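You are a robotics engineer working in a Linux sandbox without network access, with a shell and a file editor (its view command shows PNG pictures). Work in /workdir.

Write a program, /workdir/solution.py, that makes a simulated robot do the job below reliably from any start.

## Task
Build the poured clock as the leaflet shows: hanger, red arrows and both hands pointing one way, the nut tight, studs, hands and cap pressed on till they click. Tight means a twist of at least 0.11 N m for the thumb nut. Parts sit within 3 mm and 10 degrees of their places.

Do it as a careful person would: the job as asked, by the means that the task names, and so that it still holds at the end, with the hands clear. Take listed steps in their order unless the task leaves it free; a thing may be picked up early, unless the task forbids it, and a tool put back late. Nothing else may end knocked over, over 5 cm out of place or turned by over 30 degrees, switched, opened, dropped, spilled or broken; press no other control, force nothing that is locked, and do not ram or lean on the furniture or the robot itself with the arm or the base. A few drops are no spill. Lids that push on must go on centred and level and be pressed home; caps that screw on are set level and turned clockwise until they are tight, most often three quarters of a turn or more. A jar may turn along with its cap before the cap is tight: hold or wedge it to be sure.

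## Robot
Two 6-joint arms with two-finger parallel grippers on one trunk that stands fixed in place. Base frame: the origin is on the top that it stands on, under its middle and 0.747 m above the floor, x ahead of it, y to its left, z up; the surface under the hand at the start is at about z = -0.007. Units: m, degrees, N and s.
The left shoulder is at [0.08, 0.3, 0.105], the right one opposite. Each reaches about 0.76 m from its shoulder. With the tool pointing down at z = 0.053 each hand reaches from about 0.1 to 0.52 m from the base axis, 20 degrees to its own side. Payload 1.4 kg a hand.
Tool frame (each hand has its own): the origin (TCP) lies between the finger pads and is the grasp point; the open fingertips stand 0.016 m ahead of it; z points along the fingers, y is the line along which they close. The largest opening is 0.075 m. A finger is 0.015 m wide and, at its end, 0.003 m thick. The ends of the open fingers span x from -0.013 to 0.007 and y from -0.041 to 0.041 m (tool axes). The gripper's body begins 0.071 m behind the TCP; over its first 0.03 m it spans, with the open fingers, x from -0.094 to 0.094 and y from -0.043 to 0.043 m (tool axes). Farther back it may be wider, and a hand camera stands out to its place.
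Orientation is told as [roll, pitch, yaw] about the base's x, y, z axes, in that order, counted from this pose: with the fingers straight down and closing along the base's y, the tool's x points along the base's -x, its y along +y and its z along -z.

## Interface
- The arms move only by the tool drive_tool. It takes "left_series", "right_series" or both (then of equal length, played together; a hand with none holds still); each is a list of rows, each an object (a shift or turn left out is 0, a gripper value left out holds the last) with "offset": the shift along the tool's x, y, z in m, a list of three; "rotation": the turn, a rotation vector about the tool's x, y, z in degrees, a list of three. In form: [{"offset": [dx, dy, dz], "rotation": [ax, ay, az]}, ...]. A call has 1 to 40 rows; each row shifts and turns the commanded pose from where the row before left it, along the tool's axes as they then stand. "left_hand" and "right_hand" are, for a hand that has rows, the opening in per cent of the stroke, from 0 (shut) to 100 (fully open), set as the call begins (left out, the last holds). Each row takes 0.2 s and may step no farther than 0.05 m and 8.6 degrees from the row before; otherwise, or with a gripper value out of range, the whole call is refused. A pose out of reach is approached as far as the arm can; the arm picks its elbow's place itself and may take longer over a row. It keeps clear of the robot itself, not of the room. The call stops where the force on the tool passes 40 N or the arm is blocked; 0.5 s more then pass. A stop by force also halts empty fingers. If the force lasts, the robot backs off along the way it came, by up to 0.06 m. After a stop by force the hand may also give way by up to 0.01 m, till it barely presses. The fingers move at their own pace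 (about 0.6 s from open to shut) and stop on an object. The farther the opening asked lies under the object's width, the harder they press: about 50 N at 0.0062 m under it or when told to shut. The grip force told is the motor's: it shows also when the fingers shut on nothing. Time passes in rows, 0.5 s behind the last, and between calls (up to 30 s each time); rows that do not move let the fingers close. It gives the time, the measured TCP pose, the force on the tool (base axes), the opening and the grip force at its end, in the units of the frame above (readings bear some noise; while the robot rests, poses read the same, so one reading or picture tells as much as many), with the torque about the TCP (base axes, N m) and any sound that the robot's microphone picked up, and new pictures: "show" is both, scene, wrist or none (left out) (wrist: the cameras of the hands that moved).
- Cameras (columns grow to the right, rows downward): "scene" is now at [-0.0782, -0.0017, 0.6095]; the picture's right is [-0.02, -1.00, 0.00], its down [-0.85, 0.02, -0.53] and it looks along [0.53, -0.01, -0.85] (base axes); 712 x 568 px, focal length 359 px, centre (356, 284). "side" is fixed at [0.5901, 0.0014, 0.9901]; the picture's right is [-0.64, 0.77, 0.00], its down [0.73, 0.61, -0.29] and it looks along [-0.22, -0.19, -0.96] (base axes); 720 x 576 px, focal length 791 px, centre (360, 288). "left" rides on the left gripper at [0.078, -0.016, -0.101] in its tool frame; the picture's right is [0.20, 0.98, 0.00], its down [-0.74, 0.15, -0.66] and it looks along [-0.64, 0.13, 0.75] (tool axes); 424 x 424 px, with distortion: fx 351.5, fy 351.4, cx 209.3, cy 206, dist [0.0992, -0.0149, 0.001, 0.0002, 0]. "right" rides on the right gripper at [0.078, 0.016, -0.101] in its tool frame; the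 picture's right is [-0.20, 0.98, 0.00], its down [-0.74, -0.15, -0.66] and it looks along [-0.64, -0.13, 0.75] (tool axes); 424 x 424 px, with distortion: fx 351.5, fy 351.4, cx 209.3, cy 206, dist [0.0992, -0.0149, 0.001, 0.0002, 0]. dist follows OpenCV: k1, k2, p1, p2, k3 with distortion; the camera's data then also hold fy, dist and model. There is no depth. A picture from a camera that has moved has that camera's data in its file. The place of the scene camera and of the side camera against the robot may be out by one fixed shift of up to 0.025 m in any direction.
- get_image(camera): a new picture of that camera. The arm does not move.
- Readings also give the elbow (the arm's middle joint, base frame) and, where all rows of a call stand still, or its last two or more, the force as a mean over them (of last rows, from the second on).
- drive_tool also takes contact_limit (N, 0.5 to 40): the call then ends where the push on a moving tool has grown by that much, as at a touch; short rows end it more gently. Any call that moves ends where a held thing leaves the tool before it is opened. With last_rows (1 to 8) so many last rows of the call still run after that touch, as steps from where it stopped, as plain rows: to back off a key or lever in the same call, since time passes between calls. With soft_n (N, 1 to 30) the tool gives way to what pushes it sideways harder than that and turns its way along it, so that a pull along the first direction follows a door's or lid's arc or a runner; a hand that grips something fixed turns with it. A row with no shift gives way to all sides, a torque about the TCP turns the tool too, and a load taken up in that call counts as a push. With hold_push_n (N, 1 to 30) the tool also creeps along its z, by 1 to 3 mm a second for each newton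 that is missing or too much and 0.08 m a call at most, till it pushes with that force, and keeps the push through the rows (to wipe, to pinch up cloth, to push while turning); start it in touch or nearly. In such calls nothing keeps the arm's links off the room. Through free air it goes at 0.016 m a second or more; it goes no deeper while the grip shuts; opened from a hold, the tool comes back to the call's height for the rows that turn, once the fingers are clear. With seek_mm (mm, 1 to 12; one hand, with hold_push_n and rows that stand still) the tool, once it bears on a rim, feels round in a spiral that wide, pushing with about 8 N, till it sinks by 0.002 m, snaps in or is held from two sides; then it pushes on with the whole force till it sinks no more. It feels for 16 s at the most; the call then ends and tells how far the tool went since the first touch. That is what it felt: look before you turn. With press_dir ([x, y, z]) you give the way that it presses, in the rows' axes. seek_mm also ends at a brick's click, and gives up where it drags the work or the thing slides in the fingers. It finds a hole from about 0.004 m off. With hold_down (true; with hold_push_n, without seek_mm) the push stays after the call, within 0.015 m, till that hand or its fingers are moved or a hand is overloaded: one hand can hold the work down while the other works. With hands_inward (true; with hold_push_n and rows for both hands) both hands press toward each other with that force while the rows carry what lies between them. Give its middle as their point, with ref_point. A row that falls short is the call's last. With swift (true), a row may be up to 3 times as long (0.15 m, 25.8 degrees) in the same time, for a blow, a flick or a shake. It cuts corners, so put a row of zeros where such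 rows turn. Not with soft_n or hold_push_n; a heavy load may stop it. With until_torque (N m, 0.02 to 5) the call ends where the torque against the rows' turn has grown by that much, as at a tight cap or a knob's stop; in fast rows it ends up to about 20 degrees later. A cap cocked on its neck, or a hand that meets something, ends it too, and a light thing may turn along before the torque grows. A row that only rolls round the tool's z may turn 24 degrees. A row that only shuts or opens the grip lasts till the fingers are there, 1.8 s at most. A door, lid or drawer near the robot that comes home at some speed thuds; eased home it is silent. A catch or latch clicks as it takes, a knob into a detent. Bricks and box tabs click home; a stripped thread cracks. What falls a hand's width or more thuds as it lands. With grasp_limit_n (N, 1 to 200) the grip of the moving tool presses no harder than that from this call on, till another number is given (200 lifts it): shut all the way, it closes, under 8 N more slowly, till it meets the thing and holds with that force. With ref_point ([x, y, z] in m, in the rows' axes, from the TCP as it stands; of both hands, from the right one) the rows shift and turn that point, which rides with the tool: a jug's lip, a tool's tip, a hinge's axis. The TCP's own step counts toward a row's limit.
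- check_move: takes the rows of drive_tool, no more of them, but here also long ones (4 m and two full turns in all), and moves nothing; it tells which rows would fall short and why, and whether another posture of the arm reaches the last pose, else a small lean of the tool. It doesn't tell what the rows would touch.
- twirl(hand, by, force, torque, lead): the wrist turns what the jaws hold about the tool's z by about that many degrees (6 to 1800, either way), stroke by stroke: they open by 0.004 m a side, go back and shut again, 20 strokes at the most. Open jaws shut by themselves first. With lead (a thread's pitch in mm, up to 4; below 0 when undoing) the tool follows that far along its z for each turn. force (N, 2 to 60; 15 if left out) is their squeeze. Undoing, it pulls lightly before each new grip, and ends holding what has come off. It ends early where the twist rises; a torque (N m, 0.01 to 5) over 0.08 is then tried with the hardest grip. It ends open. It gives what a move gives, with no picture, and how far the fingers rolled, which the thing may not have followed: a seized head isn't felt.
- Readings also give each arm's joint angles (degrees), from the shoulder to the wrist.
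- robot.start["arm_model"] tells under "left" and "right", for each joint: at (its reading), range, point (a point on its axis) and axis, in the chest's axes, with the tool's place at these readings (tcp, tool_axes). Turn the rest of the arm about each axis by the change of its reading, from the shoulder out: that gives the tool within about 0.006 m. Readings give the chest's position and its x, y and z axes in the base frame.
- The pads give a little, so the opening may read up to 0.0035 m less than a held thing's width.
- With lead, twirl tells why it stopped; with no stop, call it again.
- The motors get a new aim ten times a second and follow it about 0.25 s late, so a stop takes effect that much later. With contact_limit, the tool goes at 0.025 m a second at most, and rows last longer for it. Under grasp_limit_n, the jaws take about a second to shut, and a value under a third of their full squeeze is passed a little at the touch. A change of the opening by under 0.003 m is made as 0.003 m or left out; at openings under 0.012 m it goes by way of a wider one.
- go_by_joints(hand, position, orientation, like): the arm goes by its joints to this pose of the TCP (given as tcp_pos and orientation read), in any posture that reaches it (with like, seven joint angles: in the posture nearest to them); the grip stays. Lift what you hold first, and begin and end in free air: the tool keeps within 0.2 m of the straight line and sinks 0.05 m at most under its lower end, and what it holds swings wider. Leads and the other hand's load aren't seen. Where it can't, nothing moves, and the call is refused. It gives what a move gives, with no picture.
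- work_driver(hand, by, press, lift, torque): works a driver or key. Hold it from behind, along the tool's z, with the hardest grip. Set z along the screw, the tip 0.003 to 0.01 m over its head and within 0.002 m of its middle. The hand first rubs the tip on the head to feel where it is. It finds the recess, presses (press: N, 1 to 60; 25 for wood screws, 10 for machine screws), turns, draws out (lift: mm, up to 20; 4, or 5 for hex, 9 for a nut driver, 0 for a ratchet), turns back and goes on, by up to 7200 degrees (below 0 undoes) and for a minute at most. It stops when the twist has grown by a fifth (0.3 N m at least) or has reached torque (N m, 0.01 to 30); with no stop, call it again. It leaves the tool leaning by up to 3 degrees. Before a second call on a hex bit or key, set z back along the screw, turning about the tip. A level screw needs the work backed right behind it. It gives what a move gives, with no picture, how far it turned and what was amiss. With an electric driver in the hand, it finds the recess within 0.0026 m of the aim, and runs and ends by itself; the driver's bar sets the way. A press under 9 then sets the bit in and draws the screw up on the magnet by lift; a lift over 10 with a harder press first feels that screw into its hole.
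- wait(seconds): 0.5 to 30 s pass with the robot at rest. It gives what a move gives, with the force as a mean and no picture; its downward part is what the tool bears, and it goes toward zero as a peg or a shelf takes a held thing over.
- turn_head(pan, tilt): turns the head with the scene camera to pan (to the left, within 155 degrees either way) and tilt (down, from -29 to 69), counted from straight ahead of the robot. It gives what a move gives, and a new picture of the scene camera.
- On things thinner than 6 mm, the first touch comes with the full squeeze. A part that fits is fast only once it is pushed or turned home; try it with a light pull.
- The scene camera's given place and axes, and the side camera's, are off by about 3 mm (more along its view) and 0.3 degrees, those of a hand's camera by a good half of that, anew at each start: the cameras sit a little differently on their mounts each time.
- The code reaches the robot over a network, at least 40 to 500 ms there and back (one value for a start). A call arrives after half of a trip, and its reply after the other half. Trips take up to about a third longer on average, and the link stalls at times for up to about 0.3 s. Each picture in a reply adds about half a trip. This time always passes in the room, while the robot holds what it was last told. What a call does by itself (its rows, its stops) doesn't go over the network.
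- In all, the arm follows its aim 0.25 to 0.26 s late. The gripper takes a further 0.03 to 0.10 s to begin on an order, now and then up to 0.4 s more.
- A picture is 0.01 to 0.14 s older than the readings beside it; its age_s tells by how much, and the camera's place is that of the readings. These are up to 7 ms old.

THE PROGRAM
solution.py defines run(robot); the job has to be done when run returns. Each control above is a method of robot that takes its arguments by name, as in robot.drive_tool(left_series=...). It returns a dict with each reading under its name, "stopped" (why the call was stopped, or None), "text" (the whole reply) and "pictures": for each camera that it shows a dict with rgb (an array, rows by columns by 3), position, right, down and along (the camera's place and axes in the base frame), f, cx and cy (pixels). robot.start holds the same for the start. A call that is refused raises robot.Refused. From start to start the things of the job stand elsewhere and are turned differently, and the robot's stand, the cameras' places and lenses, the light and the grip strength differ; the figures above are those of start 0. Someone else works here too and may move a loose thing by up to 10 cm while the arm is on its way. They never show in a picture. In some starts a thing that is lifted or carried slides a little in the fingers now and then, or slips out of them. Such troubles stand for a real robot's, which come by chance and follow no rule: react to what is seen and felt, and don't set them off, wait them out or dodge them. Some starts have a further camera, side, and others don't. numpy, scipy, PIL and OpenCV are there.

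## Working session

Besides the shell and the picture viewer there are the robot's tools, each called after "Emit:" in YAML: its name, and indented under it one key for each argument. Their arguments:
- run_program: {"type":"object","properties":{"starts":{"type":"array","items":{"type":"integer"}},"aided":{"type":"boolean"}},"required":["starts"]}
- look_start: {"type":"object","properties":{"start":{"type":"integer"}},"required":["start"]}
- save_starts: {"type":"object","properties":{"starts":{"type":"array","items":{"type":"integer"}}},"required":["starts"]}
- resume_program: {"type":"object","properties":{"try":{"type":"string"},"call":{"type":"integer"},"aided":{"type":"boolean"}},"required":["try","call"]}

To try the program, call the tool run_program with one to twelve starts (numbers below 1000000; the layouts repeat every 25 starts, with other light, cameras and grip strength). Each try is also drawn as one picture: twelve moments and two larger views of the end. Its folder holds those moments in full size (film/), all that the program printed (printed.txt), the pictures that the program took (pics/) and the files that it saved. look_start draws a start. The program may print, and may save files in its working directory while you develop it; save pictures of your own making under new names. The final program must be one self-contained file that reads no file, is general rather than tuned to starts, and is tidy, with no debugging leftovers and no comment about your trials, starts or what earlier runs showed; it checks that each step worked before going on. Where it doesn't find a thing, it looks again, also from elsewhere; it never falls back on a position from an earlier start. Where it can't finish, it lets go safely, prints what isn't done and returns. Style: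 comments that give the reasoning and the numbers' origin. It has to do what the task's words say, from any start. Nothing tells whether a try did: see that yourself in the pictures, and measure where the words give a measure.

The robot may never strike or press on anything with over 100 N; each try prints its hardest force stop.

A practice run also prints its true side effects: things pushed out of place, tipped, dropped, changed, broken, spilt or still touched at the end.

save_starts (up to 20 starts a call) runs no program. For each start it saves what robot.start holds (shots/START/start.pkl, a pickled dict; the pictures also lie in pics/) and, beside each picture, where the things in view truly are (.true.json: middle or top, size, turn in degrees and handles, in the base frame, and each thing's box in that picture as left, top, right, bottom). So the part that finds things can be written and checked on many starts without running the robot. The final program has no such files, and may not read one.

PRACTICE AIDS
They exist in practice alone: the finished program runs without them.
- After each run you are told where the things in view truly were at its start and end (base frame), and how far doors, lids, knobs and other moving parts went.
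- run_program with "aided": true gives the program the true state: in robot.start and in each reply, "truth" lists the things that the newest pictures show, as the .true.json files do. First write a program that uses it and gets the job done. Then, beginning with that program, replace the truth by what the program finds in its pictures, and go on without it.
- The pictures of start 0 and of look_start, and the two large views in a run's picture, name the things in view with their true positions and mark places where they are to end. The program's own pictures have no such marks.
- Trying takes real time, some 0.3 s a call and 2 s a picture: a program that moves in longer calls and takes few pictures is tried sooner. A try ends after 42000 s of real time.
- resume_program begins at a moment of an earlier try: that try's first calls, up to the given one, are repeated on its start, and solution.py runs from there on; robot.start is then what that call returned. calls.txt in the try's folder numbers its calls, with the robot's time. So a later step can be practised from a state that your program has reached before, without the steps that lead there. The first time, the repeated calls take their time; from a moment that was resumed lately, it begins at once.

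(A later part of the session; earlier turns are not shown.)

Emit:
run_program:
  starts: [13,16,10]
  aided: true

```text
start 13: the program ran to its end; ended at 90 s after 89 calls; force stops 0; side effects: none; picture: runs/006_start13/film.png
truly, at the start (base frame, m): clock holder middle [0.319, 0.038, 0.007], turned 77.0 degrees; clock movement middle [0.104, 0.01, 0.019], turned -120.0 degrees; steel hanger middle [0.389, -0.141, 0.009], turned -93.0 degrees; rubber washer middle [0.251, -0.134, 0.01], turned 177.0 degrees; poured dial middle [0.41, 0.252, 0.028], turned -163.0 degrees; steel washer middle [0.248, -0.184, 0.009], turned 177.0 degrees; thumb nut middle [0.245, -0.234, 0.012], turned 177.0 degrees; hour stud middle [0.501, -0.193, -0.003], turned 177.0 degrees; hour stud middle [0.194, 0.061, -0.003], turned 85.0 degrees; hour stud middle [0.503, -0.223, -0.003], turned 162.0 degrees; hour stud middle [0.268, -0.269, 0.005], turned 167.0 degrees; hour hand middle [0.404, -0.207, 0.012], turned 87.0 degrees; minute hand middle [0.387, -0.257, 0.012], turned 87.0 degrees; red cap middle [0.293, 0.203, -0.004], turned -129.0 degrees; wooden puck middle [0.41, 0.252, 0.008], turned 157.0 degrees; parts board middle [0.332, -0.198, 0.003], turned -93.0 degrees
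truly, at the end (base frame, m): clock holder middle [0.319, 0.038, 0.007], turned 77.0 degrees; clock movement middle [0.104, 0.01, 0.019], turned -120.0 degrees; steel hanger middle [0.389, -0.141, 0.009], turned -93.0 degrees; rubber washer middle [0.251, -0.134, 0.01], turned 177.0 degrees; poured dial middle [0.41, 0.252, 0.028], turned -163.0 degrees; steel washer middle [0.248, -0.184, 0.009], turned 177.0 degrees; thumb nut middle [0.245, -0.234, 0.012], turned 177.0 degrees; hour stud middle [0.501, -0.193, -0.003], turned 177.0 degrees; hour stud middle [0.194, 0.061, -0.003], turned 85.0 degrees; hour stud middle [0.503, -0.223, -0.003], turned 162.0 degrees; hour stud middle [0.268, -0.269, 0.005], turned 167.0 degrees; hour hand middle [0.404, -0.207, 0.012], turned 87.0 degrees; minute hand middle [0.387, -0.257, 0.012], turned 87.0 degrees; red cap middle [0.293, 0.203, -0.004], turned -129.0 degrees; wooden puck middle [0.41, 0.252, 0.008], turned 157.0 degrees; parts board middle [0.332, -0.198, 0.003], turned -93.0 degrees

start 16: the program ran to its end; ended at 106 s after 89 calls; force stops 0; side effects: none; picture: runs/006_start16/film.png
truly, at the start (base frame, m): clock holder middle [0.387, 0.133, 0.009], turned -84.0 degrees; clock movement middle [0.242, 0.081, 0.021], turned 8.0 degrees; steel hanger middle [0.519, -0.119, 0.011], turned -82.0 degrees; rubber washer middle [0.381, -0.138, 0.012], turned -172.0 degrees; poured dial middle [0.344, 0.349, 0.03], turned -140.0 degrees; steel washer middle [0.388, -0.187, 0.011], turned -172.0 degrees; thumb nut middle [0.395, -0.237, 0.014], turned -172.0 degrees; hour stud middle [0.526, 0.006, -0.001], turned 106.0 degrees; hour stud middle [0.243, -0.006, -0.001], turned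 -111.0 degrees; hour stud middle [0.164, 0.089, -0.001], turned -64.0 degrees; hour stud middle [0.277, -0.02, -0.001], turned -150.0 degrees; hour hand middle [0.545, -0.181, 0.014], turned 98.0 degrees; minute hand middle [0.538, -0.232, 0.014], turned 98.0 degrees; red cap middle [0.312, -0.003, -0.002], turned 158.0 degrees; parts board middle [0.473, -0.185, 0.005], turned -82.0 degrees; leaflet middle [0.656, 0.161, 0.125], turned -89.0 degrees
truly, at the end (base frame, m): clock holder middle [0.387, 0.133, 0.009], turned -84.0 degrees; clock movement middle [0.242, 0.081, 0.021], turned 8.0 degrees; steel hanger middle [0.519, -0.119, 0.011], turned -82.0 degrees; rubber washer middle [0.381, -0.138, 0.012], turned -172.0 degrees; poured dial middle [0.344, 0.349, 0.03], turned -140.0 degrees; steel washer middle [0.388, -0.187, 0.011], turned -172.0 degrees; thumb nut middle [0.395, -0.237, 0.014], turned -172.0 degrees; hour stud middle [0.526, 0.006, -0.001], turned 106.0 degrees; hour stud middle [0.243, -0.006, -0.001], turned -111.0 degrees; hour stud middle [0.164, 0.089, -0.001], turned -64.0 degrees; hour stud middle [0.277, -0.02, -0.001], turned -150.0 degrees; hour hand middle [0.545, -0.181, 0.014], turned 98.0 degrees; minute hand middle [0.538, -0.232, 0.014], turned 98.0 degrees; red cap middle [0.312, -0.003, -0.002], turned 158.0 degrees; parts board middle [0.473, -0.185, 0.005], turned -82.0 degrees; leaflet middle [0.656, 0.161, 0.125], turned -89.0 degrees

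start 10: the program ran to its end; ended at 89 s after 89 calls; force stops 0; side effects: none; picture: runs/006_start10/film.png
truly, at the start (base frame, m): clock holder middle [0.389, 0.05, 0.014], turned 110.0 degrees; clock movement middle [0.268, 0.36, 0.027], turned -34.0 degrees; steel hanger middle [0.426, -0.151, 0.017], turned -92.0 degrees; rubber washer middle [0.287, -0.145, 0.018], turned 178.0 degrees; poured dial middle [0.429, 0.308, 0.036], turned -166.0 degrees; steel washer middle [0.285, -0.195, 0.017], turned 178.0 degrees; thumb nut middle [0.283, -0.245, 0.02], turned 178.0 degrees; hour stud middle [0.232, 0.001, 0.005], turned 13.0 degrees; hour stud middle [0.197, -0.217, 0.005], turned 71.0 degrees; hour stud middle [0.171, -0.117, 0.005], turned -118.0 degrees; hour hand middle [0.441, -0.217, 0.019], turned 88.0 degrees; minute hand middle [0.425, -0.266, 0.019], turned 88.0 degrees; wooden puck middle [0.429, 0.308, 0.016], turned 154.0 degrees; parts board middle [0.37, -0.209, 0.011], turned -92.0 degrees; leaflet middle [0.643, 0.11, 0.131], turned -93.0 degrees
truly, at the end (base frame, m): clock holder middle [0.389, 0.05, 0.014], turned 110.0 degrees; clock movement middle [0.268, 0.36, 0.027], turned -34.0 degrees; steel hanger middle [0.426, -0.151, 0.017], turned -92.0 degrees; rubber washer middle [0.287, -0.145, 0.018], turned 178.0 degrees; poured dial middle [0.429, 0.308, 0.036], turned -166.0 degrees; steel washer middle [0.285, -0.195, 0.017], turned 178.0 degrees; thumb nut middle [0.283, -0.245, 0.02], turned 178.0 degrees; hour stud middle [0.232, 0.001, 0.005], turned 13.0 degrees; hour stud middle [0.197, -0.217, 0.005], turned 71.0 degrees; hour stud middle [0.171, -0.117, 0.005], turned -118.0 degrees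; hour hand middle [0.441, -0.217, 0.019], turned 88.0 degrees; minute hand middle [0.425, -0.266, 0.019], turned 88.0 degrees; wooden puck middle [0.429, 0.308, 0.016], turned 154.0 degrees; parts board middle [0.37, -0.209, 0.011], turned -92.0 degrees; leaflet middle [0.643, 0.11, 0.131], turned -93.0 degrees
```

```bash
cd /workdir; ls; ls dev runs v | head -150; wc -l dev/*.py; cat solution.py
```

```text
dev
pics
runs
shots
solution.py
start0
v
dev:
__pycache__
armfit.py
avg_side.py
cam.py
colors.py
dialC.pkl
dialba.py
fing.py
fingba.py
fingba2.py
geo.pkl
geo.py
geoba.py
geoq.pkl
kin.py
masks.pkl
mont.py
r1.py
runs.py
truth.py

runs:
003_start7
004_start7
005_start7
006_start10
006_start13
006_start16

v:
a.png
b.png
dial.png
fing_left.png
fing_right.png
leaf0.png
scenes0.png
scenes18.png
scenes9.png
   25 dev/armfit.py
   15 dev/avg_side.py
   43 dev/cam.py
   29 dev/colors.py
   34 dev/dialba.py
   24 dev/fing.py
   34 dev/fingba.py
   36 dev/fingba2.py
   94 dev/geo.py
   55 dev/geoba.py
   85 dev/kin.py
   12 dev/mont.py
   29 dev/r1.py
    7 dev/runs.py
    8 dev/truth.py
  530 total
import sys;sys.path.insert(0,'/workdir/dev')
from cam import *
def run(robot):
    b=Bot(robot);T={t['name']:t for t in robot.start['truth']};h='left'
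    b.jump(h,b.cmd[h]);c=np.array(T['poured dial']['centre'])
    az=deg(np.arctan2(c[1]-.3,c[0]-.06))
    X=tool(c+[0,0,0.06],az+20);jmove(b,h,X);b.shot(h);q=ik(h,X)
    def go(Q,tag):
        r=b.rows(h,[fk(h,q+rad(d)) for d in Q],show='wrist');b.log[-1]['pic']=r['pictures'][h];b.log[-1]['tag']=tag
    tri=lambda k:0.1*(abs((k+30)%40-20)-10)
    for k in range(56): go([np.array([tri(k+7*j) for j in range(6)])*[1,1,1,2,2,2]],'tri')
    for k in range(3): robot.wait(seconds=3);b.shot(h);b.log[-1]['tag']='wait'
    rng=np.random.default_rng(0);z=np.zeros(6)
    for k in range(6):
        go([rng.normal(0,1.5,6)],'away');b.shot(h);b.log[-1]['tag']='again';go([z],'back')
        A=np.array([.5,.5,.5,.8,.8,.8]);m=1+k%2
        go([A*(-1)**i*(1-i/8) for i in range(9) for _ in range(m)],'dither%d'%m)
    b.save()
```

```bash
cd /workdir; cat dev/kin.py dev/cam.py dev/runs.py dev/truth.py dev/mont.py
```

```text
import numpy as np, pickle, time
from scipy.spatial.transform import Rotation as Rot
R0=np.diag([-1.,1,-1])
def rot_of(o): return Rot.from_euler('xyz',o,degrees=True).as_matrix()@R0
def ori_of(R): return Rot.from_matrix(R@R0).as_euler('xyz',degrees=True)
def Rz(a): c,s=np.cos(a),np.sin(a); return np.array([[c,-s,0],[s,c,0],[0,0,1]])
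def Ry(a): c,s=np.cos(a),np.sin(a); return np.array([[c,0,s],[0,1,0],[-s,0,c]])
def Rx(a): c,s=np.cos(a),np.sin(a); return np.array([[1,0,0],[0,c,-s],[0,s,c]])
def pose(R=np.eye(3),p=(0,0,0)):
    T=np.eye(4);T[:3,:3]=R;T[:3,3]=p;return T
inv=np.linalg.inv
SIDE={'left':1,'right':-1}
rad=np.radians;deg=np.degrees
# canonical joints: yaw about +z, three pitches, side swing, roll
def canon(h,j):
    j=rad(np.array(j)); s=-SIDE[h]
    return np.array([s*j[0],j[1],j[3],j[4],s*(j[5]-np.pi/2),s*j[6]])
def limits(h):
    L=np.array([[-148,173],[-88,118],[2,175],[-88,88],[-88,88],[-118,118.]])
    if h=='left': L[0]=[-173,148]
    return rad(L)
def frames(h,q):
    R=Rz(q[0]);p=np.array([0.06,0.3*SIDE[h],0.105]);P=[p];A=[R[:,2]]
    p=p+R@[0.02,0,0];P.append(p);A.append(R[:,1]);R=R@Ry(q[1])
    p=p+R@[0,0,0.264];P.append(p);A.append(R[:,1]);R=R@Ry(q[2])
    p=p+R@[-0.06,0,0.245];P.append(p);A.append(R[:,1]);R=R@Ry(q[3])
    p=p+R@[0,0,0.074];P.append(p);A.append(R[:,0]);R=R@Rx(q[4])
    P.append(p);A.append(R[:,2]);R=R@Rz(q[5])
    return np.array(P),np.array(A),pose(R,p+R@[0.044,0,0.1662])
def fk(h,q): return frames(h,q)[2]
def ik(h,T):
    R=T[:3,:3];W=T[:3,3]-R@[0.044,0,0.1662]-[0.06,0.3*SIDE[h],0.105]
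    q0=np.arctan2(W[1],W[0]);M=Rz(-q0)@R
    q4=np.arcsin(-M[1,2]);a=np.arctan2(M[0,2],M[2,2])%(2*np.pi);q5=np.arctan2(M[1,0],M[1,1])
    r=np.hypot(W[0],W[1])-0.02-0.074*np.sin(a);z=W[2]-0.074*np.cos(a)
    L1=0.264;L2=np.hypot(0.245,0.06);c=(r*r+z*z-L1*L1-L2*L2)/(2*L1*L2)
    if abs(c)>1: return None
    e=np.arccos(c);q1=np.arctan2(r,z)-np.arctan2(L2*np.sin(e),L1+L2*c);q2=e+np.arctan2(0.06,0.245)
    return np.array([q0,q1,q2,a-q1-q2,q4,q5])
def ok(h,q,m=2):
    if q is None: return False
    L=limits(h);return bool(np.all(q>L[:,0]+rad(m))&np.all(q<L[:,1]-rad(m)))
def tool(p,yaw=0,tilt=0,roll=0):
    """fingers lean forward (along yaw) by tilt from straight down"""
    return pose(Rz(rad(yaw))@Ry(-rad(tilt))@R0@Rz(rad(roll)),p)
class Bot:
    def __init__(s,robot):
        s.r=robot;s.last=robot.start;s.log=[];s.f=open('log.txt','a')
        s.cmd={h:s.read(h) for h in SIDE}
    def p(s,*a): print(*a,file=s.f,flush=True)
    def read(s,h): return pose(rot_of(s.last[h+'_orientation']),s.last[h+'_tcp_pos'])
    def q(s,h): return canon(h,s.last[h+'_joint angles'])
    def jump(s,h,T):
        s.last=s.r.go_by_joints(hand=h,position=T[:3,3].tolist(),orientation=ori_of(T[:3,:3]).tolist());s.cmd[h]=T.copy();s.rec(h);return s.last
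    def rec(s,h,pic=None):
        s.log.append(dict(h=h,cmd=s.cmd[h].copy() if h in SIDE else None,r={k:v for k,v in s.last.items() if k not in('pictures','truth')},pic=pic))
    def rows(s,h,Ts,opening=None,**kw):
        for i in range(0,len(Ts),40):
            rows=[]
            for T in Ts[i:i+40]:
                D=inv(s.cmd[h])@T;s.cmd[h]=T.copy()
                rows.append({'offset':D[:3,3].tolist(),'rotation':Rot.from_matrix(D[:3,:3]).as_rotvec(degrees=True).tolist()})
            a={h+'_series':rows}
            if opening is not None: a[h+'_hand']=float(np.clip(opening/0.075*100,0,100))
            s.last=s.r.drive_tool(**a,**kw);s.rec(h)
            if s.last['stopped']: s.p('STOP',s.last['stopped']);break
        return s.last
    def line(s,h,T,step=0.02,**kw):
        A=s.cmd[h];rv=Rot.from_matrix(T[:3,:3]@A[:3,:3].T).as_rotvec();d=T[:3,3]-A[:3,3]
        n=int(max(1,np.ceil(np.linalg.norm(d)/step),np.ceil(deg(np.linalg.norm(rv))/8)))
        return s.rows(h,[pose(Rot.from_rotvec(rv*k/n).as_matrix()@A[:3,:3],A[:3,3]+d*k/n) for k in range(1,n+1)],**kw)
    def shot(s,c):
        r=s.r.get_image(camera=c);p=r['pictures'][c];p['truth']=r.get('truth');s.rec(c,p);return p
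    def save(s): pickle.dump(s.log,open('log.pkl','wb'))
    def show(s,h,*a):
        r=s.last;s.p(*a,'cmd',(s.cmd[h][:3,3]*1e3).round(1),'at',(np.array(r[h+'_tcp_pos'])*1e3).round(1),r[h+'_orientation'],'F',r[h+'_ft_force'],'open',r[h+'_opening'],r[h+'_grasp_force'],r['stopped'] or '',{k:v for k,v in r.items() if not k.startswith(('left_','right_','chest','head','left j','right j')) and k not in('stopped','text','time','truth','pictures')} or '')
if __name__=='__main__':
    from truth import start
    for s in range(0,40,6):
        st=start(s)
        for h in SIDE:
            m=st['arm_model'][h];q=canon(h,m['at']);T=fk(h,q)
            print(s,h,((T[:3,3]-[0,0,0.105]-m['tcp'])*1e3).round(2),deg(Rot.from_matrix(T[:3,:3]@np.array(m['tool_axes'])).as_rotvec()).round(2),deg(ik(h,T)-q).round(3).max(),st['chest position'],end=' ')
            p=st['pictures'][h];C=pose(np.array([p['right'],p['down'],p['along']]).T,p['position']);M=inv(T)@C
            print((M[:3,3]*1e3).round(1),Rot.from_matrix(M[:3,:3]).as_rotvec(degrees=True).round(2),p['f'],p['cx'],p['cy'],p['dist'][:2],p['rgb'].shape)
from kin import *
import cv2
def campose(p):
    R=np.array([p['right'],p['down'],p['along']]).T;u,_,v=np.linalg.svd(R);return pose(u@v,p['position'])
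def Kd(p): return np.array([[p['f'],0,p['cx']],[0,p.get('fy',p['f']),p['cy']],[0,0,1]]),np.array(p.get('dist',np.zeros(5)),float)
def proj_cam(p,X):
    K,d=Kd(p);x=X[...,0]/X[...,2];y=X[...,1]/X[...,2];r=np.minimum(x*x+y*y,2);k=1+d[0]*r+d[1]*r*r
    return np.stack([K[0,0]*(x*k+2*d[2]*x*y+d[3]*(r+2*x*x))+K[0,2],K[1,1]*(y*k+d[2]*(r+2*y*y)+2*d[3]*x*y)+K[1,2]],-1)
def proj(p,C,X): return proj_cam(p,(np.asarray(X)-C[:3,3])@C[:3,:3])
def rays(p,uv):
    K,d=Kd(p);x=cv2.undistortPoints(np.array(uv,float).reshape(-1,1,2),K,d)[:,0];return np.c_[x,np.ones(len(x))]
def onplane(p,C,uv,z):
    d=rays(p,uv)@C[:3,:3].T;return C[:3,3]+d*((z-C[2,3])/d[:,2])[:,None]
def exp6(v): return pose(Rot.from_rotvec(v[3:]).as_matrix(),v[:3])
def log6(T): return np.r_[T[:3,3],Rot.from_matrix(T[:3,:3]).as_rotvec()]
def rectify(p,C,O,half,res,z=0):
    g=np.arange(-half,half+res/2,res);X,Y=np.meshgrid(g,-g);P=np.stack([X,Y,np.full_like(X,z)],-1)@O[:3,:3].T+O[:3,3]
    uv=proj(p,C,P).astype(np.float32);return cv2.remap(p['rgb'],uv[...,0],uv[...,1],cv2.INTER_CUBIC)
MOUNT={'left':exp6(np.r_[0.07633,-0.0152,-0.10005,rad([-34.35,-27.92,74.72])]),'right':exp6(np.r_[0.0766,0.01667,-0.10083,rad([-29.49,-36.21,96.85])])}
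def readq(e):
    h=e['h'];return ik(h,campose(e['pic'])@inv(MOUNT[h]))
def gn(f,x,it=6,nrob=None,eps=1e-6,c=1.5,cov=False):
    x=np.array(x,float)
    for _ in range(it):
        r=f(x);J=np.empty((len(r),len(x)),np.float64)
        for k in range(len(x)):
            y=x.copy();y[k]+=eps;J[:,k]=(f(y)-r)/eps
        w=np.ones(len(r))
        if nrob: w[:nrob]=1/np.sqrt(1+(r[:nrob]/c)**2)
        H=J.T@(J*w[:,None]);x-=np.linalg.solve(H,J.T@(w*r))
    return (x,f(x),np.linalg.inv(H)) if cov else (x,f(x))
np.set_printoptions(suppress=True,linewidth=200,precision=2)
def jmove(b,h,X,zmin=0.07,**kw):
    q0=ik(h,b.cmd[h]);q1=ik(h,X);n=int(np.abs(deg(q1-q0)).sum()/7)+2
    while True:
        Ts=[fk(h,q0+(q1-q0)*k/n) for k in range(0,n+1)]
        for k,t in enumerate(Ts): t[2,3]=max(t[2,3],min(zmin,Ts[0][2,3]+0.03*k,X[2,3]+0.03*(n-k)))
        if max(np.linalg.norm(a[:3,3]-c[:3,3]) for a,c in zip(Ts,Ts[1:]))<0.045: break
        n+=2
    return b.rows(h,Ts[1:]+[X],**kw)
def aim(h,c,yaw,tilt,dist,roll=0,px=(209,100)):
    X=tool([0,0,0],yaw,tilt,roll);d=np.array([(px[0]-209)/351,(px[1]-206)/351,1]);d*=dist/np.linalg.norm(d)
    X[:3,3]=np.array(c)-X[:3,:3]@(MOUNT[h]@np.r_[d,1])[:3];return X
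import pickle,glob,cv2,numpy as np
from mont import mont
def load(n):
    d=sorted(glob.glob(f'/workdir/runs/{n:03d}_*'))[0]
    return pickle.load(open(d+'/log.pkl','rb'))
def pics(n): return [e for e in load(n) if e['pic'] is not None]
def bgr(e): return np.ascontiguousarray(e['pic']['rgb'][...,::-1])
import json,glob,pickle,numpy as np
def things(s):
    out=[]
    for f in sorted(glob.glob(f'/workdir/shots/{s}/pics/*.true.json')):
        for t in json.load(open(f))['things']:
            if not any(o['name']==t['name'] and o['centre']==t['centre'] for o in out): out.append(t)
    return out
def start(s): return pickle.load(open(f'/workdir/shots/{s}/start.pkl','rb'))
import cv2,numpy as np,sys
def mont(ims,cols,out,scale=1.0,labels=None):
    ims=[cv2.resize(i,None,fx=scale,fy=scale,interpolation=cv2.INTER_AREA if scale<1 else cv2.INTER_CUBIC) for i in ims]
    h=max(i.shape[0] for i in ims);w=max(i.shape[1] for i in ims)
    rows=(len(ims)+cols-1)//cols
    M=np.zeros((rows*h,cols*w,3),np.uint8)
    for k,i in enumerate(ims):
        if i.ndim==2: i=cv2.cvtColor(i,cv2.COLOR_GRAY2BGR)
        i=i.copy()
        if labels: cv2.putText(i,str(labels[k]),(4,16),0,0.55,(0,255,255),1,cv2.LINE_AA)
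        M[(k//cols)*h:(k//cols)*h+i.shape[0],(k%cols)*w:(k%cols)*w+i.shape[1]]=i
    cv2.imwrite(out,M)
```

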